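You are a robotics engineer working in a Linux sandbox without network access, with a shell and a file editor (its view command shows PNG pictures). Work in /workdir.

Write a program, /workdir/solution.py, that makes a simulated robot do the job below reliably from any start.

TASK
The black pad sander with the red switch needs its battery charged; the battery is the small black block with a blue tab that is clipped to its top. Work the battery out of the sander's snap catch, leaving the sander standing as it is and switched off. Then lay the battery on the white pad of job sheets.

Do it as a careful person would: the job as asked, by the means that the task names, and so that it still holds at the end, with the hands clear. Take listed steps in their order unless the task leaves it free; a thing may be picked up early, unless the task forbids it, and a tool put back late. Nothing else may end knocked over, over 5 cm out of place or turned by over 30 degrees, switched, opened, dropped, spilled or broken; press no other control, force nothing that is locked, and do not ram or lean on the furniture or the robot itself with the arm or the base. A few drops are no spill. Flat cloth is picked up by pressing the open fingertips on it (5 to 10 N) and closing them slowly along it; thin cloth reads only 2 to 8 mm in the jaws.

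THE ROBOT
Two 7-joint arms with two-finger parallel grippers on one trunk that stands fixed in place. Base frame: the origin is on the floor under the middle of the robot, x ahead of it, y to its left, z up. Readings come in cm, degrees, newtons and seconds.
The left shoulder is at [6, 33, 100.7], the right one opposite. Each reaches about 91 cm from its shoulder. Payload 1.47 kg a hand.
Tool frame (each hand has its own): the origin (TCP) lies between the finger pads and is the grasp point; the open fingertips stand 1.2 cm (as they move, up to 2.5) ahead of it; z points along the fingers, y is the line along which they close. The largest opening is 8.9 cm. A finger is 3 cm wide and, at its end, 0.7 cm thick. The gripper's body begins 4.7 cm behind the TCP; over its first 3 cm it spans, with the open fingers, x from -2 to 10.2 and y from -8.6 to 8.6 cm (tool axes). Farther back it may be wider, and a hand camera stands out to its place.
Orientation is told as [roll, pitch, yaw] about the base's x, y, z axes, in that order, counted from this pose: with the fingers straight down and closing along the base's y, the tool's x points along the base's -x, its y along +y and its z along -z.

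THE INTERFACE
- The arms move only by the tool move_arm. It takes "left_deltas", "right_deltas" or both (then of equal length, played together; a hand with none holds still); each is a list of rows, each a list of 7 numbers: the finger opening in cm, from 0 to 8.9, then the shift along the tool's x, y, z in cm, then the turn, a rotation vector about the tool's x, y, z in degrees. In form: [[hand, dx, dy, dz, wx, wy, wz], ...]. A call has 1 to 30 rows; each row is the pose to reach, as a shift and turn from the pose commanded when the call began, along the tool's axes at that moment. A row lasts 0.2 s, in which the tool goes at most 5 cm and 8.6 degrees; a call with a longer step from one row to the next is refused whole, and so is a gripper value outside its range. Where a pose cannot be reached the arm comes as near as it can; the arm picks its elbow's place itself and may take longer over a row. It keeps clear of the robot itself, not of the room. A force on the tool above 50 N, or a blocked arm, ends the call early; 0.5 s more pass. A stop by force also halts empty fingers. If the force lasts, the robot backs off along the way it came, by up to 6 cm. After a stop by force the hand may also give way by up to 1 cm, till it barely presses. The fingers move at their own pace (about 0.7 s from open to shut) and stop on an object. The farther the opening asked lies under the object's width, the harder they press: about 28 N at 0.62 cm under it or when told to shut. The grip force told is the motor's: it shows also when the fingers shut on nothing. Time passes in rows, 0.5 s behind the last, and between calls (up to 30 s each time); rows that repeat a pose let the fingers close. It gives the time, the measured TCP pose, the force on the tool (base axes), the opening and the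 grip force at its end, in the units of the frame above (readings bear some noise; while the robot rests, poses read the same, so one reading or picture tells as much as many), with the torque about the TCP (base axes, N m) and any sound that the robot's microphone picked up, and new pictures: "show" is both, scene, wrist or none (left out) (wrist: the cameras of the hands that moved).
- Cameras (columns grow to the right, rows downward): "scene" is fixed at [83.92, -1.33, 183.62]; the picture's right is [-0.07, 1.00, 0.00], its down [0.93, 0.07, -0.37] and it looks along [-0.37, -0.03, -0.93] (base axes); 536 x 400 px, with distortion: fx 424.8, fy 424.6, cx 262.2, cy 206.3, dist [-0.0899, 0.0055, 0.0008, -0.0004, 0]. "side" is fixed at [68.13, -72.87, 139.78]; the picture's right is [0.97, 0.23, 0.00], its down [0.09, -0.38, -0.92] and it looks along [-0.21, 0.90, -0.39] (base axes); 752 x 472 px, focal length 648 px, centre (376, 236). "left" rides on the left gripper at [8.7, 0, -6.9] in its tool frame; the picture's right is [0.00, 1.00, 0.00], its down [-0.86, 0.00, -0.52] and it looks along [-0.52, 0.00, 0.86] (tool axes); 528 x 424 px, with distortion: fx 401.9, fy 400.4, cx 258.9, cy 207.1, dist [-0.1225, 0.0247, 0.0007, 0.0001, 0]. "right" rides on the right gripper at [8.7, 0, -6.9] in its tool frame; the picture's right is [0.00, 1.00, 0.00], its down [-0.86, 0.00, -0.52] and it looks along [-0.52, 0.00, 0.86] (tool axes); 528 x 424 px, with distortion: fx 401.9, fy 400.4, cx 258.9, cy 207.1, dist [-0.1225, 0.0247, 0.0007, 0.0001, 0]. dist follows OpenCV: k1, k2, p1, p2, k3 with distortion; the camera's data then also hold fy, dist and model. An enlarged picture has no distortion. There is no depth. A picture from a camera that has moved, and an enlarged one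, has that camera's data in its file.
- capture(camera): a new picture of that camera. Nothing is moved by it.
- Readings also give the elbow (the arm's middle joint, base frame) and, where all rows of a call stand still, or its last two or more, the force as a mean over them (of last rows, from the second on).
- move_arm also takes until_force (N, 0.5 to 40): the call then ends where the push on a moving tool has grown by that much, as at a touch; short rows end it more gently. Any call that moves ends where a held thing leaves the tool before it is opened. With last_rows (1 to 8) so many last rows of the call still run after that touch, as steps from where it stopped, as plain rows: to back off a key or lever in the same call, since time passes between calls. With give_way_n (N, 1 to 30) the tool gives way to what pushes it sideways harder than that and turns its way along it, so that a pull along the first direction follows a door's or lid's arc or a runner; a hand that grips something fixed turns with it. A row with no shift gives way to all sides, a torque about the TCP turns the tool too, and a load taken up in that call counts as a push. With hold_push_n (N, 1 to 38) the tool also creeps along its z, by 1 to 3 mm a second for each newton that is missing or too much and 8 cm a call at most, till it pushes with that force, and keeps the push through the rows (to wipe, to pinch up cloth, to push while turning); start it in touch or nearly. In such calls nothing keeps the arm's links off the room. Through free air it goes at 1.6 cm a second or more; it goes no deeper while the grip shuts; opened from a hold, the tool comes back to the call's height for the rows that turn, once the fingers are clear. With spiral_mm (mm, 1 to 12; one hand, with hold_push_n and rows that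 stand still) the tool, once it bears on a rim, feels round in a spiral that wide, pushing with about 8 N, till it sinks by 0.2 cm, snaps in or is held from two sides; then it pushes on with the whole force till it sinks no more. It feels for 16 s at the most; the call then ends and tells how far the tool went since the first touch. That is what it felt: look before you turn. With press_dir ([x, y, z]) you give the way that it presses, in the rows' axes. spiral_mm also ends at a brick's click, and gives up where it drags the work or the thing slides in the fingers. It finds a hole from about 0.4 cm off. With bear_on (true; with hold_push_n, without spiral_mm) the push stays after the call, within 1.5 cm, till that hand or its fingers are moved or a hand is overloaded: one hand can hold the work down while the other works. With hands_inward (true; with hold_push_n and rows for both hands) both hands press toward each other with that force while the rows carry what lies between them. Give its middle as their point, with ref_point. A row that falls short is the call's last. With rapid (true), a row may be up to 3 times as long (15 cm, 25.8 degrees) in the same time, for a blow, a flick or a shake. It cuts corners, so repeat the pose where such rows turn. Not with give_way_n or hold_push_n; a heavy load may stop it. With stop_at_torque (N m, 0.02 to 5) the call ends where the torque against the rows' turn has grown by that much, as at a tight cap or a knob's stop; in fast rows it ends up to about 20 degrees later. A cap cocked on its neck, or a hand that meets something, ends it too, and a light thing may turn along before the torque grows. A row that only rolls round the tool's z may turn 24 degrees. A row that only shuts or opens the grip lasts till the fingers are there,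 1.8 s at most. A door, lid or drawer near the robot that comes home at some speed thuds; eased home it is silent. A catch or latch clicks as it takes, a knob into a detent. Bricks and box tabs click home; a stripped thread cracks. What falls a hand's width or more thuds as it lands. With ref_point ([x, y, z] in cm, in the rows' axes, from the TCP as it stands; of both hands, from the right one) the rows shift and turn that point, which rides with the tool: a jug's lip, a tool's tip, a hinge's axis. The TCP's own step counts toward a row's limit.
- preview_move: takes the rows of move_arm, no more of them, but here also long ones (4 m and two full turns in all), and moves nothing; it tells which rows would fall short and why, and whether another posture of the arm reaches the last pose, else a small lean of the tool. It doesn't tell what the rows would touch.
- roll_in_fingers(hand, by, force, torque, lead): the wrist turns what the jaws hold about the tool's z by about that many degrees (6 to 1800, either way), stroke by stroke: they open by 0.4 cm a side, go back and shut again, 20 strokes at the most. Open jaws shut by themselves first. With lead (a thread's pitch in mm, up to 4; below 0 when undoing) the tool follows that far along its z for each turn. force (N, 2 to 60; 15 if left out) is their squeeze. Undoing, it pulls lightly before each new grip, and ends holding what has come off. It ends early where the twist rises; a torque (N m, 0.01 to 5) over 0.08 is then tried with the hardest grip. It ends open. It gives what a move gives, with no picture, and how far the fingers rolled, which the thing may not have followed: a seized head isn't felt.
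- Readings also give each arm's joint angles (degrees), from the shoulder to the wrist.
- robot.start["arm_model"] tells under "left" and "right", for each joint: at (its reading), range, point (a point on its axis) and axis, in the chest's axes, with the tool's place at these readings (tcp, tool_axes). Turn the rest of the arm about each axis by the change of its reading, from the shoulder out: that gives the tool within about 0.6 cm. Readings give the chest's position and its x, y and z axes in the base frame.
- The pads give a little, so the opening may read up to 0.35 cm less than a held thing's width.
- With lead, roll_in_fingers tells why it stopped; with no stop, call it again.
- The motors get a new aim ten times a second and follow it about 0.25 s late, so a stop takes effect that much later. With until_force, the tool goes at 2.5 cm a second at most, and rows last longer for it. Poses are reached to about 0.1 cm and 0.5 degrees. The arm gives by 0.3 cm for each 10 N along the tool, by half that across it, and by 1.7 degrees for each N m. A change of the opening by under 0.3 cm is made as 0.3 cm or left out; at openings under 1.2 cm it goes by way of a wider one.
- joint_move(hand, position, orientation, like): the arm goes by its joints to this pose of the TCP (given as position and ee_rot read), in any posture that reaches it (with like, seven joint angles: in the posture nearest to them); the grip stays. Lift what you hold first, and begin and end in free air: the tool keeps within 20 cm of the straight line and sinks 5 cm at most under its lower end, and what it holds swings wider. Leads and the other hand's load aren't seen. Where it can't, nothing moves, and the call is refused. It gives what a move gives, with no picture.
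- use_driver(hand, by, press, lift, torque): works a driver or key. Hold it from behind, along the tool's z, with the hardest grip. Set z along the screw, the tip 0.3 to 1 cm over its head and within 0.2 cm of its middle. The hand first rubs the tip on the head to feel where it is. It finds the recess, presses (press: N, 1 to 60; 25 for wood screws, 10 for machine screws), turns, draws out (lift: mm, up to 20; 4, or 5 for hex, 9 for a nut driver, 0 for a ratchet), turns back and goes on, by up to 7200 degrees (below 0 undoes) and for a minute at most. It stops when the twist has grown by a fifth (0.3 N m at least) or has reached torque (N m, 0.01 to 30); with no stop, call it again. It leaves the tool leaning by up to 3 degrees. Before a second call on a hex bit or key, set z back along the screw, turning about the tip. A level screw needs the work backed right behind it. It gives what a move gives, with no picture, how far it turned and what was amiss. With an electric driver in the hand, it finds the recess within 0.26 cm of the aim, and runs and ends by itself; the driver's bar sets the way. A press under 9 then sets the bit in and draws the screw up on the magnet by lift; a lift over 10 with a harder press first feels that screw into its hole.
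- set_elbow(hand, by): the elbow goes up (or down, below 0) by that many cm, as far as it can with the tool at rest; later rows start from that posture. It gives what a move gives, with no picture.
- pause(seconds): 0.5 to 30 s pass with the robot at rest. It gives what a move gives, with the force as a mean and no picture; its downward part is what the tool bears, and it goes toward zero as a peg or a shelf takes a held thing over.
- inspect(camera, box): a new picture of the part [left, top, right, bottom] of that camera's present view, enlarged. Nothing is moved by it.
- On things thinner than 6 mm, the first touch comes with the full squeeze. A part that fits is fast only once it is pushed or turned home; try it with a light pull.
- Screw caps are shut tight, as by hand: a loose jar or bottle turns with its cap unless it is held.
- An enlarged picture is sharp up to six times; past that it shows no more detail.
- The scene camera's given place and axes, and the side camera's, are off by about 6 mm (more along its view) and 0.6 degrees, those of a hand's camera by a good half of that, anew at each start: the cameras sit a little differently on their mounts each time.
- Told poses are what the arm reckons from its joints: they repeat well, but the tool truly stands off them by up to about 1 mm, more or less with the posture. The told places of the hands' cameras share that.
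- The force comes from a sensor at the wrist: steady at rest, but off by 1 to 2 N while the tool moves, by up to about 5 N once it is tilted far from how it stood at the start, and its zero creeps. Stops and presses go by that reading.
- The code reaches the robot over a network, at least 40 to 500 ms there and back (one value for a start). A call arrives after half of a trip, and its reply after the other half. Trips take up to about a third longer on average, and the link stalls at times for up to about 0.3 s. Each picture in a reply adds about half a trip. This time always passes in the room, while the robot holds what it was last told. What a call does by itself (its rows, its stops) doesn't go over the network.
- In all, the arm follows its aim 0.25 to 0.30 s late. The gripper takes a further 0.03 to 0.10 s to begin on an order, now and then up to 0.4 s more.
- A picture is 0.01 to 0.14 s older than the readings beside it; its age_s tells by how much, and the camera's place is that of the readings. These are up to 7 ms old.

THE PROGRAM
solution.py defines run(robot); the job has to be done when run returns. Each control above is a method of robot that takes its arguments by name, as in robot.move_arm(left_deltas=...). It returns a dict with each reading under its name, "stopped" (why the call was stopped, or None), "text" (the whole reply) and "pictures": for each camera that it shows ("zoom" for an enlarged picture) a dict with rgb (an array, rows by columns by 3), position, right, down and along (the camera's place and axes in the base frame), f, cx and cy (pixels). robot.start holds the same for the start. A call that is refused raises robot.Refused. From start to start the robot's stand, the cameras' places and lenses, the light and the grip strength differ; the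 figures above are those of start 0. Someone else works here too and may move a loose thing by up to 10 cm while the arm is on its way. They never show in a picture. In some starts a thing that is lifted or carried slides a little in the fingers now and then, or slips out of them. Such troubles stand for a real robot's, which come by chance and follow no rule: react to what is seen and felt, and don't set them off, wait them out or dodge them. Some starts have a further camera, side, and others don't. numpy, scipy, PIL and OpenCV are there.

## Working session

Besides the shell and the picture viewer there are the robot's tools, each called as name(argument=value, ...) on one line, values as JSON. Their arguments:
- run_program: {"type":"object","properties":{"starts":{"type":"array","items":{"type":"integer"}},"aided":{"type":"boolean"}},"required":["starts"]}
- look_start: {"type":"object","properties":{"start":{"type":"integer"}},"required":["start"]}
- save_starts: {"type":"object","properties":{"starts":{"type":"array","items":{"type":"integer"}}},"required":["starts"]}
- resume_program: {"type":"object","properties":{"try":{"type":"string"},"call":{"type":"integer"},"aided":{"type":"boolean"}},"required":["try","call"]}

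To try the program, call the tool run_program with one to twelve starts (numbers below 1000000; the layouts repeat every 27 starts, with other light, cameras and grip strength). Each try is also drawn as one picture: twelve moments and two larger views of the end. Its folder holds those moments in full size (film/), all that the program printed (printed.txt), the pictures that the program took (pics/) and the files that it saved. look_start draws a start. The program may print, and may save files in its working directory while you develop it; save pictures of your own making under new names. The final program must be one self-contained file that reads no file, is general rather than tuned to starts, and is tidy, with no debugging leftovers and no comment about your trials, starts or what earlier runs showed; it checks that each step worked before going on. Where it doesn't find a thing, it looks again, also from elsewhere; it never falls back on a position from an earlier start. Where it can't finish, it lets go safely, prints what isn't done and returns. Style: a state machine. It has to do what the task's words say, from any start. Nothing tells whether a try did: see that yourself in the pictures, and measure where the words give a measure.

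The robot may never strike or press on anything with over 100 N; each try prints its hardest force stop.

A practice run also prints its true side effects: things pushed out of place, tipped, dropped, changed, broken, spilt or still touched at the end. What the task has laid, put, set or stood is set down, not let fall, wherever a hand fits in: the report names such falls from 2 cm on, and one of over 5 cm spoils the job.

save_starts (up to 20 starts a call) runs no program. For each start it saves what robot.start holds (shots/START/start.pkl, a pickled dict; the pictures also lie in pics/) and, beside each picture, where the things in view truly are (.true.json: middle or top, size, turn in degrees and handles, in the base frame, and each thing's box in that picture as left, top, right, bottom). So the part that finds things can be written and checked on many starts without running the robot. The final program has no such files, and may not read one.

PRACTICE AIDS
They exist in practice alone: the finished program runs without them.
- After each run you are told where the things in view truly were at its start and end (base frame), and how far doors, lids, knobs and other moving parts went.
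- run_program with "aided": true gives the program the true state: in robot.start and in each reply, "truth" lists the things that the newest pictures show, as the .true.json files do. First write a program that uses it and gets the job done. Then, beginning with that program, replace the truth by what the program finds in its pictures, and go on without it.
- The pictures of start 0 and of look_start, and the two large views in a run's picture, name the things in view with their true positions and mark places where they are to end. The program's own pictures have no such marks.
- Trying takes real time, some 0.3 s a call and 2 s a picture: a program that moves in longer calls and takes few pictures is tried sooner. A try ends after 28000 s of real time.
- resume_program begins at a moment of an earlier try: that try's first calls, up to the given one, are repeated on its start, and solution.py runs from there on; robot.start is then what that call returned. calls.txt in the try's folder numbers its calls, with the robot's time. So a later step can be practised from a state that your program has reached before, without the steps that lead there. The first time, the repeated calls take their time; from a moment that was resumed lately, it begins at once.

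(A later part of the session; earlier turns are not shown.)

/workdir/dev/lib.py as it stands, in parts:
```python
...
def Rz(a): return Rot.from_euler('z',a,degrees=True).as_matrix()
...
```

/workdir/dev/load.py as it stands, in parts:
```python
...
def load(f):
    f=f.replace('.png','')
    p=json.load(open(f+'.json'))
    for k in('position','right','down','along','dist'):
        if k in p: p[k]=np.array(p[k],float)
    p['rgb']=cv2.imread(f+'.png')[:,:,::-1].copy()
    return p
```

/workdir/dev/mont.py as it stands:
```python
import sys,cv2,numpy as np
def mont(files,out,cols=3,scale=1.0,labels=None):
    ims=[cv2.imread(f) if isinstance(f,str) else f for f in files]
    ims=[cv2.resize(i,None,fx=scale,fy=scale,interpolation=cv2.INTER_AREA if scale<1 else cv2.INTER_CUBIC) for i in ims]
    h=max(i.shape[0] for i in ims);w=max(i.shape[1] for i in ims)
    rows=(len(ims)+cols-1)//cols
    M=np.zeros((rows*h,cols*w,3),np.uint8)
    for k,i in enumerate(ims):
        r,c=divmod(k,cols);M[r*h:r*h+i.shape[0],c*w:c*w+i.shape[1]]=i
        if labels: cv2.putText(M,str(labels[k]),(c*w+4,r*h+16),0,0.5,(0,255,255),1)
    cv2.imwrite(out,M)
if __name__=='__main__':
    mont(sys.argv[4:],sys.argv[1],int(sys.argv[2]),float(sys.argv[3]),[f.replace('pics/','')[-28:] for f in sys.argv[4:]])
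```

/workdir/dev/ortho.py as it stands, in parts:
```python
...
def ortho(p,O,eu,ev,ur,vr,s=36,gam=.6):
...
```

run_program(starts=[0,1,2], aided=true)

```text
start 0: the program ran to its end; ended at 48 s after 35 calls; force stops 0; side effects: none; picture: runs/008_start0/film.png
truly, at the start (base frame, cm): pad sander middle [66.0, -9.5, 98.1], turned -45.0 degrees; sander battery middle [62.7, -6.1, 103.4], turned -45.0 degrees; pad of job sheets middle [77.8, 4.3, 92.4], turned -135.0 degrees; sander switch middle [66.8, -10.2, 104.6], slid to 0.0 (shut 0.0, open 1.0)
truly, at the end (base frame, cm): pad sander middle [66.0, -9.4, 98.1], turned -45.0 degrees; sander battery middle [77.8, 4.3, 94.5], turned -45.0 degrees; pad of job sheets middle [77.8, 4.3, 92.4], turned -135.0 degrees; sander switch middle [66.7, -10.1, 104.6], slid to 0.0 (shut 0.0, open 1.0)
truly, parts that move: sander switch slides from 0 (shut) to 10 (open) mm: 0 at the start, 0 to 0 on the way, 0 at the end
] [-0.4, 54.7, 134.7] F [0.7, -1.5, 0.2] w 6.19 stop None J [57.1, 14.3, -21.8, 105.7, 60.1, 11.9, -60.6]
   TEXT ['taken']
   TEXT ['taken']
   MOVED 32.1 sander battery [62.6, -6.1, 105.9] [71.8, 1.6, 104.8] -45.0 0
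left go [ 71.66   1.75 105.93] [  0.  55. 135.] -> [ 71.68   1.76 105.85] [0.0, 55.1, 134.9] F [0.6, -1.8, -0.1] w 6.19 stop None J [41.5, 23.1, -20.7, 93.5, 69.0, 25.0, -73.7]
right go [ 67.07 -10.89 102.59] [-10.2  -9.8 136.8] -> [ 67.16 -10.91 102.52] [-9.9, -9.9, 136.9] F [-0.4, -0.4, 0.1] w 8.88 stop None J [163.7, -47.0, -119.7, 60.3, -27.5, 84.2, 76.3]
right go [ 67.15 -12.62 109.37] [-10.2  -9.8 136.8] -> [ 67.09 -12.72 109.34] [-10.3, -9.7, 136.8] F [0.2, -0.7, -0.5] w 8.88 stop None J [170.0, -47.5, -120.2, 43.2, -28.5, 96.9, 73.9]
right go [ 62.71 -19.27 115.49] [-35.4  -8.2 140.8] -> [ 62.65 -19.25 115.55] [-35.5, -8.1, 140.5] F [0.5, -0.2, 0.5] w 8.88 stop None J [111.6, -28.4, -88.9, 92.7, -3.7, 60.5, 58.9]
   MOVED 38.8 sander battery [71.8, 1.6, 104.9] [77.7, 4.3, 97.4] -45.0 0
left go [77.62  4.48 98.5 ] [  0.  55. 135.] -> [77.61  4.49 98.42] [0.1, 55.1, 135.0] F [0.8, -0.9, 0.3] w 6.19 stop None J [31.8, 36.6, -16.4, 82.9, 78.3, 27.9, -84.2]
   TEXT ['taken']
   TEXT ['taken']
   TEXT ['taken']
   MOVED 43.3 sander battery [77.7, 4.3, 97.5] [77.8, 4.3, 94.5] -45.0 0
   TEXT ["stopped in row 14 (left hand): the force on the tool changed by as much as was asked; the commanded pose now lies on the row's line, as far along as the tool got"]
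left go [77.62  4.48 94.5 ] [  0.  55. 135.] -> [77.65  4.49 95.51] [-0.2, 55.1, 134.9] F [0.4, -1.6, 2.0] w 6.19 stop stopped in row 14 (left hand): the force on the tool changed by as much as was asked; the commanded pose now lies on the row's line, as far along as the tool got J [31.9, 38.9, -16.4, 83.1, 83.7, 27.2, -89.6]
left go [77.65  4.49 95.51] [  0.  55. 135.] -> [77.58  4.39 95.52] [0.4, 54.7, 135.4] F [0.6, -1.3, 1.8] w 8.85 stop None J [32.1, 38.9, -16.6, 83.1, 83.0, 27.5, -88.5]
left go [ 71.83  10.27 106.24] [  0.  55. 135.] -> [ 71.79  10.28 106.18] [0.1, 55.1, 135.0] F [1.2, -1.5, 1.9] w 8.85 stop None J [33.7, 17.5, -20.9, 99.2, 70.8, 31.0, -81.6]
   TEXT ['taken']
   TEXT ['taken']
   TEXT ['taken']
END {'name': 'sander battery', 'centre': [77.8, 4.3, 94.5], 'size': [5.0, 6.2, 3.4], 'yaw': -45.0, 'tilt': 0, 'foot_top_z': [92.8, 96.2]} {'name': 'pad of job sheets', 'centre': [77.8, 4.3, 92.4], 'size': [14.0, 10.0, 0.8], 'yaw': -135.0, 'tilt': 0, 'foot_top_z': [92.0, 92.8]}

start 1: the program ran to its end; ended at 53 s after 35 calls; force stops 0; side effects: none; picture: runs/008_start1/film.png
truly, at the start (base frame, cm): pad sander middle [62.5, -5.9, 98.1], turned -45.0 degrees; sander battery middle [59.1, -2.5, 103.4], turned -45.0 degrees; pad of job sheets middle [74.2, 7.8, 92.4], turned -135.0 degrees; sander switch middle [63.2, -6.6, 104.6], slid to 0.0 (shut 0.0, open 1.0)
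truly, at the end (base frame, cm): pad sander middle [62.5, -5.9, 98.1], turned -45.0 degrees; sander battery middle [74.2, 7.8, 94.5], turned -45.0 degrees; pad of job sheets middle [74.2, 7.8, 92.4], turned -135.0 degrees; sander switch middle [63.2, -6.7, 104.6], slid to 0.0 (shut 0.0, open 1.0)
truly, parts that move: sander switch slides from 0 (shut) to 10 (open) mm: 0 at the start, 0 to 0 on the way, 0 at the end
> [ 58.97  -2.44 106.9 ] [0.0, 54.9, 135.3] F [0.0, 0.1, -1.9] w 6.21 stop None J [30.2, 4.4, 7.2, 117.3, 57.2, 6.8, -61.7]
   TEXT ['taken']
   TEXT ['taken']
   MOVED 34.6 sander battery [59.1, -2.6, 106.0] [68.3, 5.2, 105.0] -45.0 0
left go [ 68.16   5.34 105.9 ] [  0.  55. 135.] -> [ 68.17   5.31 105.92] [0.0, 54.9, 134.8] F [0.1, 0.2, -1.3] w 6.21 stop None J [20.1, 13.1, 3.3, 105.3, 63.4, 19.4, -75.7]
right go [ 63.59  -7.33 102.54] [ -6.1  -9.9 136.1] -> [ 63.62  -7.27 102.47] [-6.3, -9.9, 136.3] F [0.0, -0.1, -0.3] w 8.88 stop None J [37.7, 34.6, -29.4, 64.0, 28.0, 85.7, 54.8]
right go [ 64.01  -8.66 109.44] [ -6.1  -9.9 136.1] -> [ 64.06  -8.68 109.4 ] [-6.2, -9.9, 136.2] F [0.1, 0.4, -0.8] w 8.88 stop None J [30.0, 39.7, -27.5, 43.0, 29.3, 100.4, 57.8]
right go [ 59.24 -15.65 115.49] [-35.4  -8.2 140.8] -> [ 59.15 -15.61 115.63] [-35.6, -8.1, 140.6] F [0.4, 0.0, -1.0] w 8.88 stop None J [39.0, -2.0, -30.5, 99.1, 31.2, 62.9, 40.7]
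   MOVED 42.8 sander battery [68.3, 5.2, 105.0] [74.2, 7.8, 97.5] -45.0 0
left go [74.02  7.98 98.5 ] [  0.  55. 135.] -> [74.08  7.98 98.46] [-0.1, 55.3, 134.9] F [0.0, 0.2, -1.8] w 6.21 stop None J [13.8, 27.0, 5.8, 95.6, 73.9, 20.4, -90.6]
   TEXT ['taken']
   TEXT ['taken']
   TEXT ['taken']
   MOVED 48.0 sander battery [74.2, 7.8, 97.6] [74.2, 7.8, 94.5] -45.0 0
   TEXT ["stopped in row 14 (left hand): the force on the tool changed by as much as was asked; the commanded pose now lies on the row's line, as far along as the tool got"]
left go [74.02  7.98 94.5 ] [  0.  55. 135.] -> [74.06  7.96 95.42] [-0.1, 55.1, 135.0] F [-0.2, 0.3, 0.5] w 6.21 stop stopped in row 14 (left hand): the force on the tool changed by as much as was asked; the commanded pose now lies on the row's line, as far along as the tool got J [12.6, 29.7, 7.8, 95.6, 78.8, 18.7, -96.7]
left go [74.06  7.96 95.42] [  0.  55. 135.] -> [74.06  7.96 95.42] [-0.1, 55.1, 135.0] F [0.0, 0.0, 0.3] w 8.85 stop None J [12.6, 29.7, 7.8, 95.6, 78.8, 18.7, -96.7]
left go [ 68.23  13.77 106.24] [  0.  55. 135.] -> [ 68.2   13.76 106.29] [0.1, 55.0, 135.1] F [-0.1, -0.1, -0.1] w 8.85 stop None J [10.1, 8.4, 3.4, 109.4, 66.4, 27.5, -83.5]
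   TEXT ['taken']
   TEXT ['taken']
   TEXT ['taken']
END {'name': 'sander battery', 'centre': [74.2, 7.8, 94.5], 'size': [5.0, 6.2, 3.4], 'yaw': -45.0, 'tilt': 0, 'foot_top_z': [92.8, 96.2]} {'name': 'pad of job sheets', 'centre': [74.2, 7.8, 92.4], 'size': [14.0, 10.0, 0.8], 'yaw': -135.0, 'tilt': 0, 'foot_top_z': [92.0, 92.8]}

start 2: the program ran to its end; ended at 43 s after 35 calls; force stops 0; side effects: none; picture: runs/008_start2/film.png
truly, at the start (base frame, cm): pad sander middle [59.0, -9.5, 98.1], turned -45.0 degrees; sander battery middle [55.6, -6.1, 103.4], turned -45.0 degrees; pad of job sheets middle [70.7, 4.3, 92.4], turned -135.0 degrees; sander switch middle [59.7, -10.2, 104.6], slid to 0.0 (shut 0.0, open 1.0)
truly, at the end (base frame, cm): pad sander middle [59.1, -9.4, 98.1], turned -45.0 degrees; sander battery middle [70.6, 4.3, 94.5], turned -45.0 degrees; pad of job sheets middle [70.7, 4.3, 92.4], turned -135.0 degrees; sander switch middle [59.8, -10.1, 104.6], slid to -0.0 (shut 0.0, open 1.0)
truly, parts that move: sander switch slides from 0 (shut) to 10 (open) mm: 0 at the start, 0 to 0 on the way, -0 at the end
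.95 106.9 ] [-0.1, 55.0, 134.6] F [0.3, 0.3, -2.1] w 6.22 stop None J [45.8, 3.2, -3.1, 120.1, 51.5, 2.8, -52.9]
   TEXT ['taken']
   TEXT ['taken']
   MOVED 28.5 sander battery [55.6, -6.2, 106.0] [64.7, 1.6, 105.0] -45.0 0
left go [ 64.74   1.83 105.9 ] [  0.  55. 135.] -> [ 64.65   1.74 106.  ] [-0.1, 55.0, 134.8] F [-0.1, -0.2, -1.8] w 6.22 stop None J [34.1, 10.0, -5.6, 109.6, 66.2, 15.3, -74.3]
right go [ 60.14 -10.84 102.53] [ -6.1  -9.9 136.1] -> [ 60.14 -10.85 102.53] [-6.0, -10.4, 136.0] F [-0.2, 0.0, 0.0] w 8.88 stop None J [37.8, 23.0, -26.5, 80.2, 22.3, 80.3, 53.6]
right go [ 60.51 -12.26 109.44] [ -6.1  -9.9 136.1] -> [ 60.47 -12.28 109.46] [-6.4, -9.8, 136.0] F [-0.1, -0.2, 0.1] w 8.88 stop None J [34.3, 24.0, -26.4, 67.4, 22.1, 91.4, 54.7]
right go [ 55.74 -19.25 115.49] [-35.4  -8.2 140.8] -> [ 55.74 -19.22 115.42] [-35.5, -8.0, 141.0] F [-0.2, 0.2, 0.1] w 8.88 stop None J [34.9, -10.3, -28.1, 106.9, 27.7, 63.2, 39.3]
   MOVED 34.9 sander battery [64.8, 1.6, 105.0] [70.5, 4.3, 97.6] -45.0 0
left go [70.52  4.48 98.5 ] [  0.  55. 135.] -> [70.45  4.49 98.55] [-0.1, 55.0, 134.9] F [0.0, 0.1, -2.0] w 6.22 stop None J [29.9, 23.2, -7.5, 100.7, 82.9, 19.8, -93.1]
   TEXT ['taken']
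   TEXT ['taken']
   TEXT ['taken']
   MOVED 38.8 sander battery [70.5, 4.3, 97.5] [70.6, 4.3, 94.5] -45.0 0
   TEXT ["stopped in row 14 (left hand): the force on the tool changed by as much as was asked; the commanded pose now lies on the row's line, as far along as the tool got"]
left go [70.52  4.48 94.5 ] [  0.  55. 135.] -> [70.53  4.42 95.47] [0.0, 55.0, 135.0] F [0.2, 0.0, 0.0] w 6.22 stop stopped in row 14 (left hand): the force on the tool changed by as much as was asked; the commanded pose now lies on the row's line, as far along as the tool got J [28.5, 26.1, -5.7, 100.3, 89.7, 19.1, -100.4]
left go [70.53  4.42 95.47] [  0.  55. 135.] -> [70.53  4.42 95.46] [0.0, 55.0, 135.0] F [0.1, 0.0, -0.1] w 8.84 stop None J [28.5, 26.1, -5.7, 100.3, 89.7, 19.1, -100.3]
left go [ 64.73  10.27 106.24] [  0.  55. 135.] -> [ 64.71  10.32 106.23] [0.0, 55.0, 135.1] F [0.2, 0.0, -0.3] w 8.84 stop None J [28.3, 4.0, -9.6, 115.2, 69.3, 23.2, -82.9]
   TEXT ['taken']
   TEXT ['taken']
   TEXT ['taken']
END {'name': 'sander battery', 'centre': [70.6, 4.3, 94.5], 'size': [5.0, 6.2, 3.4], 'yaw': -45.0, 'tilt': 0, 'foot_top_z': [92.8, 96.2]} {'name': 'pad of job sheets', 'centre': [70.7, 4.3, 92.4], 'size': [14.0, 10.0, 0.8], 'yaw': -135.0, 'tilt': 0, 'foot_top_z': [92.0, 92.8]}
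```

```bash
cd /workdir; head -12 runs/008_start0/printed.txt | cut -c1-200; python3 - <<'E'
import sys,pickle; sys.path.insert(0,'dev')
from mont import mont
L=pickle.load(open('runs/008_start0/log.pkl','rb'))['log']
ims=[];lab=[]
for e in L:
    for c,p in e['pics'].items():
        ims.append(p['rgb'][:,:,::-1].copy()); lab.append(e['tag']+' '+c)
mont(ims,'dev/m1.png',5,.62,lab)
E
```

```text
plan 10 [ 31.  45. -48.  40.  47. 103.  49.] [ 74.  -3. -38. 122.  47.   9. -53.]
[52.4, -10.3, -18.5, 122.3, 28.6, 15.0, -36.6] [112.2, -30.3, -88.1, 92.2, -6.4, 61.2, 60.1]
   TEXT ['taken']
   TEXT ['taken']
   TEXT ['taken']
plan 10 [ 31.  45. -48.  40.  47. 103.  49.] [ 74.  -3. -38. 122.  47.   9. -53.]
right go [ 67.15 -12.62 109.37] [-10.2  -9.8 136.8] -> [ 67.14 -12.56 109.35] [-10.4, -10.1, 136.7] F [0.2, 0.2, -0.7] w 8.88 stop None J [170.8, -47.4, -122.0, 42.6, -26.9, 96.8, 73.5]
left go [ 57.25  -0.75 109.56] [  0.  55. 135.] -> [ 57.29  -0.69 109.59] [0.1, 55.2, 135.1] F [0.8, -1.1, 2.7] w 8.88 stop None J [58.6, -2.2, -22.6, 121.3, 49.9, 9.2, -55.4]
   TEXT ['taken']
   TEXT ['taken']
   TEXT ['taken']
right go [ 67.13 -10.92 102.58] [-10.2  -9.8 136.8] -> [ 67.1  -11.   102.59] [-10.1, -9.7, 136.5] F [0.2, 0.2, 0.0] w 8.88 stop None J [163.1, -46.5, -119.5, 61.4, -27.3, 83.4, 76.6]
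```

View /workdir/dev/m1.png

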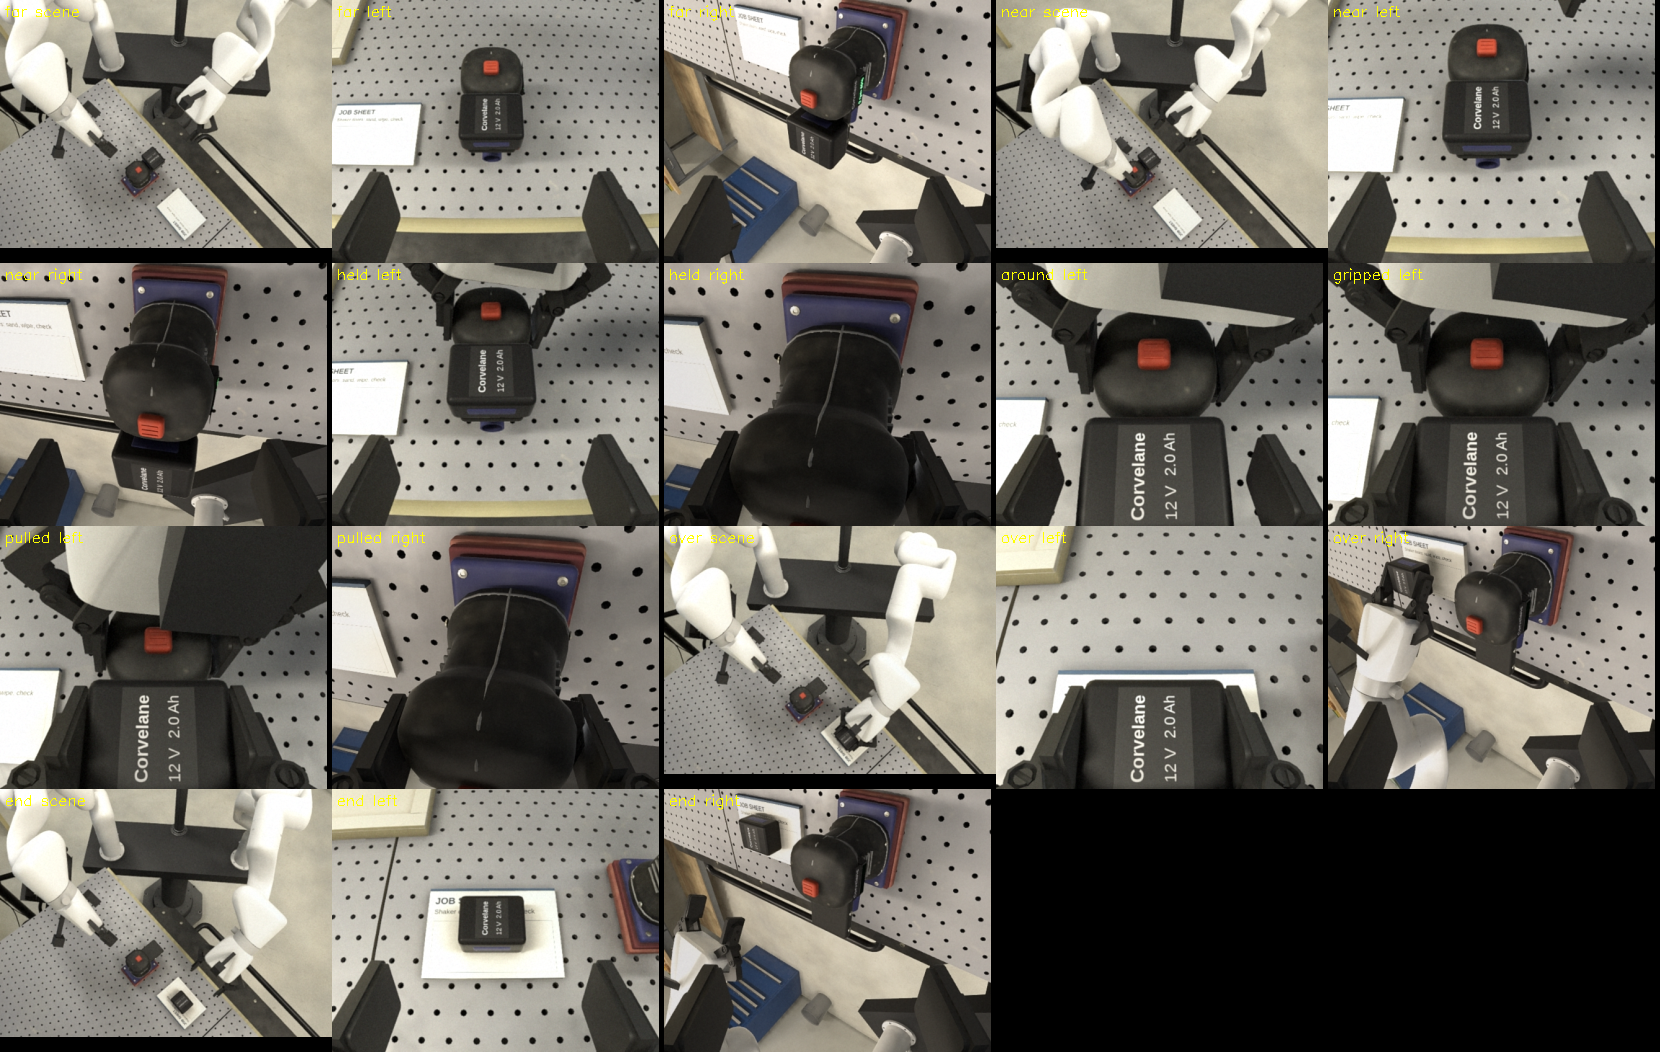

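```bash
cd /workdir; cat > dev/quiet.py <<'E'
import builtins
_LOG=open('trace.txt','w')
def print(*a):
    s=' '.join(map(str,a)); _LOG.write(s+'\n'); _LOG.flush()
    if ('MOVED' in s and 'battery' not in s) or ('TEXT' in s and 'taken' not in s and 'as was asked' not in s): builtins.print(s[:200])
E
cat dev/lib.py dev/kin.py dev/quiet.py dev/a1.py > solution.py
```

```text
(no output)
```

run_program(starts=[3,4,5,6,7,8,9,10,11,12,13,14], aided=true)

```text
start 3: the program ran to its end; ended at 59 s after 35 calls; force stops 0; side effects: none; picture: runs/009_start3/film.png
truly, at the start (base frame, cm): pad sander middle [66.0, -9.5, 98.1], turned -45.0 degrees; sander battery middle [62.7, -6.1, 103.4], turned -45.0 degrees; pad of job sheets middle [77.8, 4.3, 92.4], turned -135.0 degrees; sander switch middle [66.8, -10.2, 104.6], slid to 0.0 (shut 0.0, open 1.0)
truly, at the end (base frame, cm): pad sander middle [66.0, -9.4, 98.1], turned -45.0 degrees; sander battery middle [77.8, 4.3, 94.5], turned -45.0 degrees; pad of job sheets middle [77.8, 4.3, 92.4], turned -135.0 degrees; sander switch middle [66.7, -10.2, 104.6], slid to 0.0 (shut 0.0, open 1.0)
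truly, parts that move: sander switch slides from 0 (shut) to 10 (open) mm: 0 at the start, 0 to 0 on the way, 0 at the end
   TEXT ['heard: pop']

start 4: the program ran to its end; ended at 41 s after 35 calls; force stops 0; side effects: none; picture: runs/009_start4/film.png
truly, at the start (base frame, cm): pad sander middle [62.5, -5.9, 98.1], turned -45.0 degrees; sander battery middle [59.1, -2.5, 103.4], turned -45.0 degrees; pad of job sheets middle [74.2, 7.8, 92.4], turned -135.0 degrees; sander switch middle [63.2, -6.6, 104.6], slid to 0.0 (shut 0.0, open 1.0)
truly, at the end (base frame, cm): pad sander middle [62.4, -5.8, 98.1], turned -45.0 degrees; sander battery middle [74.2, 7.9, 94.5], turned -45.0 degrees; pad of job sheets middle [74.2, 7.8, 92.4], turned -135.0 degrees; sander switch middle [63.2, -6.5, 104.6], slid to -0.0 (shut 0.0, open 1.0)
truly, parts that move: sander switch slides from 0 (shut) to 10 (open) mm: 0 at the start, 0 to 0 on the way, -0 at the end
   TEXT ['heard: pop']

start 5: the program ran to its end; ended at 47 s after 35 calls; force stops 0; side effects: none; picture: runs/009_start5/film.png
truly, at the start (base frame, cm): pad sander middle [59.0, -9.5, 98.1], turned -45.0 degrees; sander battery middle [55.6, -6.1, 103.4], turned -45.0 degrees; pad of job sheets middle [70.7, 4.3, 92.4], turned -135.0 degrees; sander switch middle [59.7, -10.2, 104.6], slid to 0.0 (shut 0.0, open 1.0)
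truly, at the end (base frame, cm): pad sander middle [59.0, -9.4, 98.1], turned -45.0 degrees; sander battery middle [70.8, 4.3, 94.5], turned -45.0 degrees; pad of job sheets middle [70.7, 4.3, 92.4], turned -135.0 degrees; sander switch middle [59.7, -10.1, 104.6], slid to -0.0 (shut 0.0, open 1.0)
truly, parts that move: sander switch slides from 0 (shut) to 10 (open) mm: 0 at the start, 0 to 0 on the way, -0 at the end
   TEXT ['heard: pop']

start 6: the program ran to its end; ended at 44 s after 35 calls; force stops 0; side effects: none; picture: runs/009_start6/film.png
truly, at the start (base frame, cm): pad sander middle [66.0, -9.5, 98.1], turned -45.0 degrees; sander battery middle [62.7, -6.1, 103.4], turned -45.0 degrees; pad of job sheets middle [77.8, 4.3, 92.4], turned -135.0 degrees; sander switch middle [66.8, -10.2, 104.6], slid to 0.0 (shut 0.0, open 1.0)
truly, at the end (base frame, cm): pad sander middle [66.0, -9.5, 98.1], turned -45.0 degrees; sander battery middle [77.8, 4.3, 94.5], turned -45.0 degrees; pad of job sheets middle [77.8, 4.3, 92.4], turned -135.0 degrees; sander switch middle [66.7, -10.2, 104.6], slid to 0.0 (shut 0.0, open 1.0)
truly, parts that move: sander switch slides from 0 (shut) to 10 (open) mm: 0 at the start, 0 to 0 on the way, 0 at the end
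   TEXT ['heard: pop']

start 7: the program ran to its end; ended at 53 s after 35 calls; force stops 0; side effects: none; picture: runs/009_start7/film.png
truly, at the start (base frame, cm): pad sander middle [62.5, -5.9, 98.1], turned -45.0 degrees; sander battery middle [59.1, -2.5, 103.4], turned -45.0 degrees; pad of job sheets middle [74.2, 7.8, 92.4], turned -135.0 degrees; sander switch middle [63.2, -6.6, 104.6], slid to 0.0 (shut 0.0, open 1.0)
truly, at the end (base frame, cm): pad sander middle [62.5, -5.8, 98.1], turned -45.0 degrees; sander battery middle [74.2, 8.0, 94.5], turned -45.0 degrees; pad of job sheets middle [74.2, 7.8, 92.4], turned -135.0 degrees; sander switch middle [63.2, -6.5, 104.6], slid to 0.0 (shut 0.0, open 1.0)
truly, parts that move: sander switch slides from 0 (shut) to 10 (open) mm: 0 at the start, 0 to 0 on the way, 0 at the end
   TEXT ['heard: pop']

start 8: the program ran to its end; ended at 46 s after 35 calls; force stops 0; side effects: none; picture: runs/009_start8/film.png
truly, at the start (base frame, cm): pad sander middle [59.0, -9.5, 98.1], turned -45.0 degrees; sander battery middle [55.6, -6.1, 103.4], turned -45.0 degrees; pad of job sheets middle [70.7, 4.3, 92.4], turned -135.0 degrees; sander switch middle [59.7, -10.2, 104.6], slid to 0.0 (shut 0.0, open 1.0)
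truly, at the end (base frame, cm): pad sander middle [59.1, -9.2, 98.1], turned -45.0 degrees; sander battery middle [70.8, 4.3, 94.5], turned -45.0 degrees; pad of job sheets middle [70.7, 4.3, 92.4], turned -135.0 degrees; sander switch middle [59.8, -9.9, 104.6], slid to 0.0 (shut 0.0, open 1.0)
truly, parts that move: sander switch slides from 0 (shut) to 10 (open) mm: 0 at the start, 0 to 0 on the way, 0 at the end
   TEXT ['heard: pop']

start 9: the program ran to its end; ended at 41 s after 35 calls; force stops 0; side effects: none; picture: runs/009_start9/film.png
truly, at the start (base frame, cm): pad sander middle [62.5, -5.9, 98.1], turned -45.0 degrees; sander battery middle [59.1, -2.5, 103.4], turned -45.0 degrees; pad of job sheets middle [74.2, 7.8, 92.4], turned -135.0 degrees; sander switch middle [63.2, -6.6, 104.6], slid to 0.0 (shut 0.0, open 1.0)
truly, at the end (base frame, cm): pad sander middle [62.6, -5.9, 98.1], turned -45.0 degrees; sander battery middle [74.2, 7.8, 94.5], turned -45.0 degrees; pad of job sheets middle [74.2, 7.8, 92.4], turned -135.0 degrees; sander switch middle [63.3, -6.6, 104.6], slid to -0.0 (shut 0.0, open 1.0)
truly, parts that move: sander switch slides from 0 (shut) to 10 (open) mm: 0 at the start, 0 to 0 on the way, -0 at the end
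   TEXT ['heard: pop']

start 10: the program ran to its end; ended at 44 s after 35 calls; force stops 0; side effects: none; picture: runs/009_start10/film.png
truly, at the start (base frame, cm): pad sander middle [59.0, -9.5, 98.1], turned -45.0 degrees; sander battery middle [55.6, -6.1, 103.4], turned -45.0 degrees; pad of job sheets middle [70.7, 4.3, 92.4], turned -135.0 degrees; sander switch middle [59.7, -10.2, 104.6], slid to 0.0 (shut 0.0, open 1.0)
truly, at the end (base frame, cm): pad sander middle [59.0, -9.2, 98.1], turned -45.0 degrees; sander battery middle [70.6, 4.4, 94.5], turned -45.0 degrees; pad of job sheets middle [70.7, 4.3, 92.4], turned -135.0 degrees; sander switch middle [59.7, -10.0, 104.6], slid to 0.0 (shut 0.0, open 1.0)
truly, parts that move: sander switch slides from 0 (shut) to 10 (open) mm: 0 at the start, 0 to 0 on the way, 0 at the end; fan filter louvre turns from 0 (shut) to 80 (open) degrees: -0 at the start, -0 to -0 on the way, -0 at the end
   TEXT ['heard: pop']

start 11: the program ran to its end; ended at 45 s after 35 calls; force stops 0; side effects: none; picture: runs/009_start11/film.png
truly, at the start (base frame, cm): pad sander middle [62.5, -5.9, 98.1], turned -45.0 degrees; sander battery middle [59.1, -2.5, 103.4], turned -45.0 degrees; pad of job sheets middle [74.2, 7.8, 92.4], turned -135.0 degrees; sander switch middle [63.2, -6.6, 104.6], slid to 0.0 (shut 0.0, open 1.0)
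truly, at the end (base frame, cm): pad sander middle [62.5, -5.8, 98.1], turned -45.0 degrees; sander battery middle [74.2, 7.9, 94.5], turned -45.0 degrees; pad of job sheets middle [74.2, 7.8, 92.4], turned -135.0 degrees; sander switch middle [63.2, -6.5, 104.6], slid to 0.0 (shut 0.0, open 1.0)
truly, parts that move: sander switch slides from 0 (shut) to 10 (open) mm: 0 at the start, 0 to 0 on the way, 0 at the end
   TEXT ['heard: pop']

start 12: the program ran to its end; ended at 46 s after 35 calls; force stops 0; side effects: none; picture: runs/009_start12/film.png
truly, at the start (base frame, cm): pad sander middle [59.0, -9.5, 98.1], turned -45.0 degrees; sander battery middle [55.6, -6.1, 103.4], turned -45.0 degrees; pad of job sheets middle [70.7, 4.3, 92.4], turned -135.0 degrees; sander switch middle [59.7, -10.2, 104.6], slid to 0.0 (shut 0.0, open 1.0)
truly, at the end (base frame, cm): pad sander middle [59.0, -9.4, 98.1], turned -45.0 degrees; sander battery middle [70.7, 4.4, 94.5], turned -45.0 degrees; pad of job sheets middle [70.7, 4.3, 92.4], turned -135.0 degrees; sander switch middle [59.7, -10.1, 104.6], slid to 0.0 (shut 0.0, open 1.0)
truly, parts that move: sander switch slides from 0 (shut) to 10 (open) mm: 0 at the start, 0 to 0 on the way, 0 at the end
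   TEXT ['heard: pop']

start 13: the program ran to its end; ended at 42 s after 35 calls; force stops 0; side effects: none; picture: runs/009_start13/film.png
truly, at the start (base frame, cm): pad sander middle [62.5, -5.9, 98.1], turned -45.0 degrees; sander battery middle [59.1, -2.5, 103.4], turned -45.0 degrees; pad of job sheets middle [74.2, 7.8, 92.4], turned -135.0 degrees; sander switch middle [63.2, -6.6, 104.6], slid to 0.0 (shut 0.0, open 1.0)
truly, at the end (base frame, cm): pad sander middle [62.5, -5.8, 98.1], turned -45.0 degrees; sander battery middle [74.1, 7.9, 94.5], turned -45.0 degrees; pad of job sheets middle [74.2, 7.8, 92.4], turned -135.0 degrees; sander switch middle [63.2, -6.5, 104.6], slid to 0.0 (shut 0.0, open 1.0)
truly, parts that move: sander switch slides from 0 (shut) to 10 (open) mm: 0 at the start, 0 to 0 on the way, 0 at the end; fan filter louvre turns from 0 (shut) to 80 (open) degrees: -0 at the start, -0 to -0 on the way, -0 at the end
   TEXT ['heard: pop']

start 14: the program ran to its end; ended at 48 s after 35 calls; force stops 0; side effects: none; picture: runs/009_start14/film.png
truly, at the start (base frame, cm): pad sander middle [59.0, -9.5, 98.1], turned -45.0 degrees; sander battery middle [55.6, -6.1, 103.4], turned -45.0 degrees; pad of job sheets middle [70.7, 4.3, 92.4], turned -135.0 degrees; sander switch middle [59.7, -10.2, 104.6], slid to 0.0 (shut 0.0, open 1.0)
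truly, at the end (base frame, cm): pad sander middle [59.0, -9.5, 98.1], turned -45.0 degrees; sander battery middle [70.8, 4.4, 94.5], turned -45.0 degrees; pad of job sheets middle [70.7, 4.3, 92.4], turned -135.0 degrees; sander switch middle [59.8, -10.2, 104.6], slid to 0.0 (shut 0.0, open 1.0)
truly, parts that move: sander switch slides from 0 (shut) to 10 (open) mm: 0 at the start, 0 to 0 on the way, 0 at the end
   TEXT ['heard: pop']
```

```bash
cd /workdir; for d in runs/009_*; do echo $d $(grep -c . $d/trace.txt) $(grep -E '^left go' $d/trace.txt | sed -n '4,7p' | sed -E 's/.* F (\[[^]]*\]) w ([0-9.]*).*/\1 \2/' | tr '\n' ' '); done; du -sh runs; df -h . | tail -1
```

```text
runs/009_start10 43 [1.1, 3.0, -1.3] 6.2 [0.9, 2.7, -1.6] 6.2 [1.0, 3.0, -1.6] 6.2 [0.2, 3.1, 0.7] 6.2
runs/009_start11 43 [-0.1, 0.2, -1.7] 6.19 [0.1, 0.2, -1.6] 6.19 [0.1, 0.3, -1.6] 6.19 [0.1, 0.0, 0.0] 6.19
runs/009_start12 43 [-0.5, -0.3, -2.1] 6.2 [-0.6, -0.3, -1.8] 6.2 [-0.6, -0.3, -1.6] 6.2 [-0.1, -0.5, 0.4] 6.2
runs/009_start13 43 [-0.1, 0.5, -3.6] 6.19 [-0.2, -0.3, -2.9] 6.19 [-0.3, 0.2, -3.5] 6.19 [-0.1, 0.3, -1.4] 6.19
runs/009_start14 43 [0.8, 0.0, -2.1] 6.19 [1.0, 0.2, -2.4] 6.19 [0.5, 0.0, -2.5] 6.19 [0.8, 0.1, -0.7] 6.19
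runs/009_start3 43 [0.0, -0.7, -2.2] 6.2 [-0.1, -0.2, -2.1] 6.2 [0.5, -0.3, -1.9] 6.2 [0.6, -0.2, 0.1] 6.2
runs/009_start4 43 [0.1, -0.3, -1.2] 6.2 [-0.3, -0.5, -0.9] 6.2 [0.2, -0.2, -1.1] 6.2 [0.3, -0.4, 0.8] 6.2
runs/009_start5 43 [-0.1, 0.0, -2.0] 6.2 [-0.6, 0.3, -2.2] 6.2 [-0.3, -0.1, -1.9] 6.2 [0.2, -0.4, -0.6] 6.2
runs/009_start6 43 [0.0, -0.2, -2.3] 6.2 [-0.3, -0.1, -2.4] 6.2 [-0.2, 0.0, -2.4] 6.2 [-0.1, -0.1, -0.6] 6.2
runs/009_start7 43 [0.3, -0.1, -2.1] 6.19 [0.5, -0.3, -2.0] 6.19 [0.6, -0.2, -1.9] 6.19 [0.5, -0.3, 0.0] 6.19
runs/009_start8 43 [0.3, 0.0, -1.9] 6.21 [0.1, -0.5, -2.0] 6.21 [0.1, 0.1, -2.0] 6.21 [0.8, 0.0, -0.2] 6.21
runs/009_start9 43 [0.5, -0.6, -1.4] 6.21 [0.1, -0.5, -1.4] 6.21 [0.3, -0.2, -1.7] 6.21 [0.1, -0.6, 0.6] 6.21
410M	runs
/dev/vda        252G  1.9G   80G   3% /
```

run_program(starts=[101,202,303,404,505,606,707,808,909,1010,1111,1212], aided=true)

```text
start 101: the program ran to its end; ended at 42 s after 35 calls; force stops 0; side effects: none; picture: runs/010_start101/film.png
truly, at the start (base frame, cm): pad sander middle [59.0, -9.5, 98.1], turned -45.0 degrees; sander battery middle [55.6, -6.1, 103.4], turned -45.0 degrees; pad of job sheets middle [70.7, 4.3, 92.4], turned -135.0 degrees; sander switch middle [59.7, -10.2, 104.6], slid to 0.0 (shut 0.0, open 1.0)
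truly, at the end (base frame, cm): pad sander middle [58.9, -9.4, 98.1], turned -45.0 degrees; sander battery middle [70.8, 4.4, 94.5], turned -45.0 degrees; pad of job sheets middle [70.7, 4.3, 92.4], turned -135.0 degrees; sander switch middle [59.6, -10.1, 104.6], slid to 0.0 (shut 0.0, open 1.0)
truly, parts that move: sander switch slides from 0 (shut) to 10 (open) mm: 0 at the start, 0 to 0 on the way, 0 at the end
   TEXT ['heard: pop']

start 202: the program ran to its end; ended at 49 s after 35 calls; force stops 0; side effects: none; picture: runs/010_start202/film.png
truly, at the start (base frame, cm): pad sander middle [62.5, -5.9, 98.1], turned -45.0 degrees; sander battery middle [59.1, -2.5, 103.4], turned -45.0 degrees; pad of job sheets middle [74.2, 7.8, 92.4], turned -135.0 degrees; sander switch middle [63.2, -6.6, 104.6], slid to 0.0 (shut 0.0, open 1.0)
truly, at the end (base frame, cm): pad sander middle [62.5, -5.8, 98.1], turned -46.0 degrees; sander battery middle [74.1, 7.9, 94.5], turned -45.0 degrees; pad of job sheets middle [74.2, 7.8, 92.4], turned -135.0 degrees; sander switch middle [63.2, -6.5, 104.6], slid to -0.0 (shut 0.0, open 1.0)
truly, parts that move: sander switch slides from 0 (shut) to 10 (open) mm: 0 at the start, 0 to 0 on the way, -0 at the end
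   TEXT ['heard: pop']

start 303: the program ran to its end; ended at 55 s after 35 calls; force stops 0; side effects: none; picture: runs/010_start303/film.png
truly, at the start (base frame, cm): pad sander middle [66.0, -9.5, 98.1], turned -45.0 degrees; sander battery middle [62.7, -6.1, 103.4], turned -45.0 degrees; pad of job sheets middle [77.8, 4.3, 92.4], turned -135.0 degrees; sander switch middle [66.8, -10.2, 104.6], slid to 0.0 (shut 0.0, open 1.0)
truly, at the end (base frame, cm): pad sander middle [66.0, -9.5, 98.1], turned -45.0 degrees; sander battery middle [77.8, 4.3, 94.5], turned -46.0 degrees; pad of job sheets middle [77.8, 4.3, 92.4], turned -135.0 degrees; sander switch middle [66.7, -10.2, 104.6], slid to 0.0 (shut 0.0, open 1.0)
truly, parts that move: sander switch slides from 0 (shut) to 10 (open) mm: 0 at the start, 0 to 0 on the way, 0 at the end; fan filter louvre turns from 0 (shut) to 80 (open) degrees: -0 at the start, -0 to -0 on the way, -0 at the end
   TEXT ['heard: pop']

start 404: the program ran to its end; ended at 40 s after 35 calls; force stops 0; side effects: none; picture: runs/010_start404/film.png
truly, at the start (base frame, cm): pad sander middle [59.0, -9.5, 98.1], turned -45.0 degrees; sander battery middle [55.6, -6.1, 103.4], turned -45.0 degrees; pad of job sheets middle [70.7, 4.3, 92.4], turned -135.0 degrees; sander switch middle [59.7, -10.2, 104.6], slid to 0.0 (shut 0.0, open 1.0)
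truly, at the end (base frame, cm): pad sander middle [59.0, -9.4, 98.1], turned -45.0 degrees; sander battery middle [70.7, 4.2, 94.5], turned -45.0 degrees; pad of job sheets middle [70.7, 4.3, 92.4], turned -135.0 degrees; sander switch middle [59.7, -10.1, 104.6], slid to 0.0 (shut 0.0, open 1.0)
truly, parts that move: sander switch slides from 0 (shut) to 10 (open) mm: 0 at the start, 0 to 0 on the way, 0 at the end
   TEXT ['heard: pop']

start 505: the program ran to its end; ended at 49 s after 35 calls; force stops 0; side effects: none; picture: runs/010_start505/film.png
truly, at the start (base frame, cm): pad sander middle [59.0, -9.5, 98.1], turned -45.0 degrees; sander battery middle [55.6, -6.1, 103.4], turned -45.0 degrees; pad of job sheets middle [70.7, 4.3, 92.4], turned -135.0 degrees; sander switch middle [59.7, -10.2, 104.6], slid to 0.0 (shut 0.0, open 1.0)
truly, at the end (base frame, cm): pad sander middle [59.0, -9.4, 98.1], turned -45.0 degrees; sander battery middle [70.6, 4.3, 94.5], turned -45.0 degrees; pad of job sheets middle [70.7, 4.3, 92.4], turned -135.0 degrees; sander switch middle [59.7, -10.1, 104.6], slid to 0.0 (shut 0.0, open 1.0)
truly, parts that move: sander switch slides from 0 (shut) to 10 (open) mm: 0 at the start, 0 to 0 on the way, 0 at the end
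   TEXT ['heard: pop']

start 606: the program ran to its end; ended at 59 s after 35 calls; force stops 0; side effects: none; picture: runs/010_start606/film.png
truly, at the start (base frame, cm): pad sander middle [59.0, -9.5, 98.1], turned -45.0 degrees; sander battery middle [55.6, -6.1, 103.4], turned -45.0 degrees; pad of job sheets middle [70.7, 4.3, 92.4], turned -135.0 degrees; sander switch middle [59.7, -10.2, 104.6], slid to 0.0 (shut 0.0, open 1.0)
truly, at the end (base frame, cm): pad sander middle [59.0, -9.4, 98.1], turned -45.0 degrees; sander battery middle [70.7, 4.3, 94.5], turned -45.0 degrees; pad of job sheets middle [70.7, 4.3, 92.4], turned -135.0 degrees; sander switch middle [59.7, -10.1, 104.6], slid to 0.0 (shut 0.0, open 1.0)
truly, parts that move: sander switch slides from 0 (shut) to 10 (open) mm: 0 at the start, 0 to 0 on the way, 0 at the end; fan filter louvre turns from 0 (shut) to 80 (open) degrees: -0 at the start, -0 to -0 on the way, -0 at the end
   TEXT ['heard: pop']

start 707: the program ran to its end; ended at 45 s after 35 calls; force stops 0; side effects: none; picture: runs/010_start707/film.png
truly, at the start (base frame, cm): pad sander middle [59.0, -9.5, 98.1], turned -45.0 degrees; sander battery middle [55.6, -6.1, 103.4], turned -45.0 degrees; pad of job sheets middle [70.7, 4.3, 92.4], turned -135.0 degrees; sander switch middle [59.7, -10.2, 104.6], slid to 0.0 (shut 0.0, open 1.0)
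truly, at the end (base frame, cm): pad sander middle [59.0, -9.4, 98.1], turned -45.0 degrees; sander battery middle [70.7, 4.4, 94.5], turned -45.0 degrees; pad of job sheets middle [70.7, 4.3, 92.4], turned -135.0 degrees; sander switch middle [59.7, -10.1, 104.6], slid to 0.0 (shut 0.0, open 1.0)
truly, parts that move: sander switch slides from 0 (shut) to 10 (open) mm: 0 at the start, 0 to 0 on the way, 0 at the end; fan filter louvre turns from 0 (shut) to 80 (open) degrees: -0 at the start, -0 to -0 on the way, -0 at the end
   TEXT ['heard: pop']

start 808: the program ran to its end; ended at 42 s after 35 calls; force stops 0; side effects: none; picture: runs/010_start808/film.png
truly, at the start (base frame, cm): pad sander middle [59.0, -9.5, 98.1], turned -45.0 degrees; sander battery middle [55.6, -6.1, 103.4], turned -45.0 degrees; pad of job sheets middle [70.7, 4.3, 92.4], turned -135.0 degrees; sander switch middle [59.7, -10.2, 104.6], slid to 0.0 (shut 0.0, open 1.0)
truly, at the end (base frame, cm): pad sander middle [59.0, -9.4, 98.1], turned -45.0 degrees; sander battery middle [70.6, 4.3, 94.5], turned -45.0 degrees; pad of job sheets middle [70.7, 4.3, 92.4], turned -135.0 degrees; sander switch middle [59.7, -10.1, 104.6], slid to 0.0 (shut 0.0, open 1.0)
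truly, parts that move: sander switch slides from 0 (shut) to 10 (open) mm: 0 at the start, 0 to 0 on the way, 0 at the end
   TEXT ['heard: pop']

start 909: the program ran to its end; ended at 57 s after 35 calls; force stops 0; side effects: none; picture: runs/010_start909/film.png
truly, at the start (base frame, cm): pad sander middle [59.0, -9.5, 98.1], turned -45.0 degrees; sander battery middle [55.6, -6.1, 103.4], turned -45.0 degrees; pad of job sheets middle [70.7, 4.3, 92.4], turned -135.0 degrees; sander switch middle [59.7, -10.2, 104.6], slid to 0.0 (shut 0.0, open 1.0)
truly, at the end (base frame, cm): pad sander middle [59.0, -9.4, 98.1], turned -45.0 degrees; sander battery middle [70.7, 4.3, 94.5], turned -45.0 degrees; pad of job sheets middle [70.7, 4.3, 92.4], turned -135.0 degrees; sander switch middle [59.7, -10.1, 104.6], slid to 0.0 (shut 0.0, open 1.0)
truly, parts that move: sander switch slides from 0 (shut) to 10 (open) mm: 0 at the start, 0 to 0 on the way, 0 at the end
   TEXT ['heard: pop']

start 1010: the program ran to its end; ended at 57 s after 35 calls; force stops 0; side effects: none; picture: runs/010_start1010/film.png
truly, at the start (base frame, cm): pad sander middle [62.5, -5.9, 98.1], turned -45.0 degrees; sander battery middle [59.1, -2.5, 103.4], turned -45.0 degrees; pad of job sheets middle [74.2, 7.8, 92.4], turned -135.0 degrees; sander switch middle [63.2, -6.6, 104.6], slid to 0.0 (shut 0.0, open 1.0); emergency stop middle [31.6, -51.6, 87.0], slid to 0.0 (shut 0.0, open 0.6)
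truly, at the end (base frame, cm): pad sander middle [62.4, -5.9, 98.1], turned -45.0 degrees; sander battery middle [74.2, 7.9, 94.5], turned -45.0 degrees; pad of job sheets middle [74.2, 7.8, 92.4], turned -135.0 degrees; sander switch middle [63.1, -6.6, 104.6], slid to 0.0 (shut 0.0, open 1.0)
truly, parts that move: sander switch slides from 0 (shut) to 10 (open) mm: 0 at the start, 0 to 0 on the way, 0 at the end; emergency stop slides from 0 (shut) to 6 (open) mm: 0 at the start, 0 to 0 on the way, 0 at the end
   TEXT ['heard: pop']

start 1111: the program ran to its end; ended at 51 s after 35 calls; force stops 0; side effects: none; picture: runs/010_start1111/film.png
truly, at the start (base frame, cm): pad sander middle [62.5, -5.9, 98.1], turned -45.0 degrees; sander battery middle [59.1, -2.5, 103.4], turned -45.0 degrees; pad of job sheets middle [74.2, 7.8, 92.4], turned -135.0 degrees; sander switch middle [63.2, -6.6, 104.6], slid to 0.0 (shut 0.0, open 1.0)
truly, at the end (base frame, cm): pad sander middle [62.5, -5.9, 98.1], turned -45.0 degrees; sander battery middle [74.2, 7.9, 94.5], turned -45.0 degrees; pad of job sheets middle [74.2, 7.8, 92.4], turned -135.0 degrees; sander switch middle [63.2, -6.6, 104.6], slid to 0.0 (shut 0.0, open 1.0)
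truly, parts that move: sander switch slides from 0 (shut) to 10 (open) mm: 0 at the start, 0 to 0 on the way, 0 at the end
   TEXT ['heard: pop']

start 1212: the program ran to its end; ended at 41 s after 35 calls; force stops 0; side effects: none; picture: runs/010_start1212/film.png
truly, at the start (base frame, cm): pad sander middle [59.0, -9.5, 98.1], turned -45.0 degrees; sander battery middle [55.6, -6.1, 103.4], turned -45.0 degrees; pad of job sheets middle [70.7, 4.3, 92.4], turned -135.0 degrees; sander switch middle [59.7, -10.2, 104.6], slid to 0.0 (shut 0.0, open 1.0)
truly, at the end (base frame, cm): pad sander middle [59.0, -9.4, 98.1], turned -45.0 degrees; sander battery middle [70.8, 4.3, 94.5], turned -45.0 degrees; pad of job sheets middle [70.7, 4.3, 92.4], turned -135.0 degrees; sander switch middle [59.7, -10.1, 104.6], slid to 0.0 (shut 0.0, open 1.0)
truly, parts that move: sander switch slides from 0 (shut) to 10 (open) mm: 0 at the start, 0 to 0 on the way, 0 at the end
   TEXT ['heard: pop']
```

```bash
cd /workdir; cat > dev/vis0.py <<'E'
import sys,glob,pickle,time; sys.path.insert(0,'/workdir/dev')
from lib import *; from mont import mont
from ortho import ortho
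np.set_printoptions(precision=2,suppress=True,linewidth=170)
def logs():
    for d in sorted(glob.glob('/workdir/runs/0[01][0-9]_start*/log.pkl')):
        yield d.split('/')[-2],pickle.load(open(d,'rb'))
if __name__=='__main__':
    ims=[];lab=[]
    for k,(n,L) in enumerate(logs()):
        e=L['log'][0]; S=e['truth']['pad sander']; O=np.array([*S['centre'][:2],92.])
        if k==0:
            ex=Rz(-45)@[1,0,0]; ey=Rz(-45)@[0,1,0]
            s=pickle.load(open('shots/0/start.pkl','rb'))
            cv2.imwrite('dev/m2.png',ortho(L['log'][-1]['pics']['left'],O,ex,ey,(-16,14),(0,32),s=20,gam=1))
        for c in('left','right'):
            ims.append(e['pics'][c]['rgb'][:,:,::-1].copy()); lab.append(n[4:]+c)
    mont(ims[6:46],'dev/m1.png',8,.4,lab[6:46])
E
python3 dev/vis0.py
```

```text
(no output)
```

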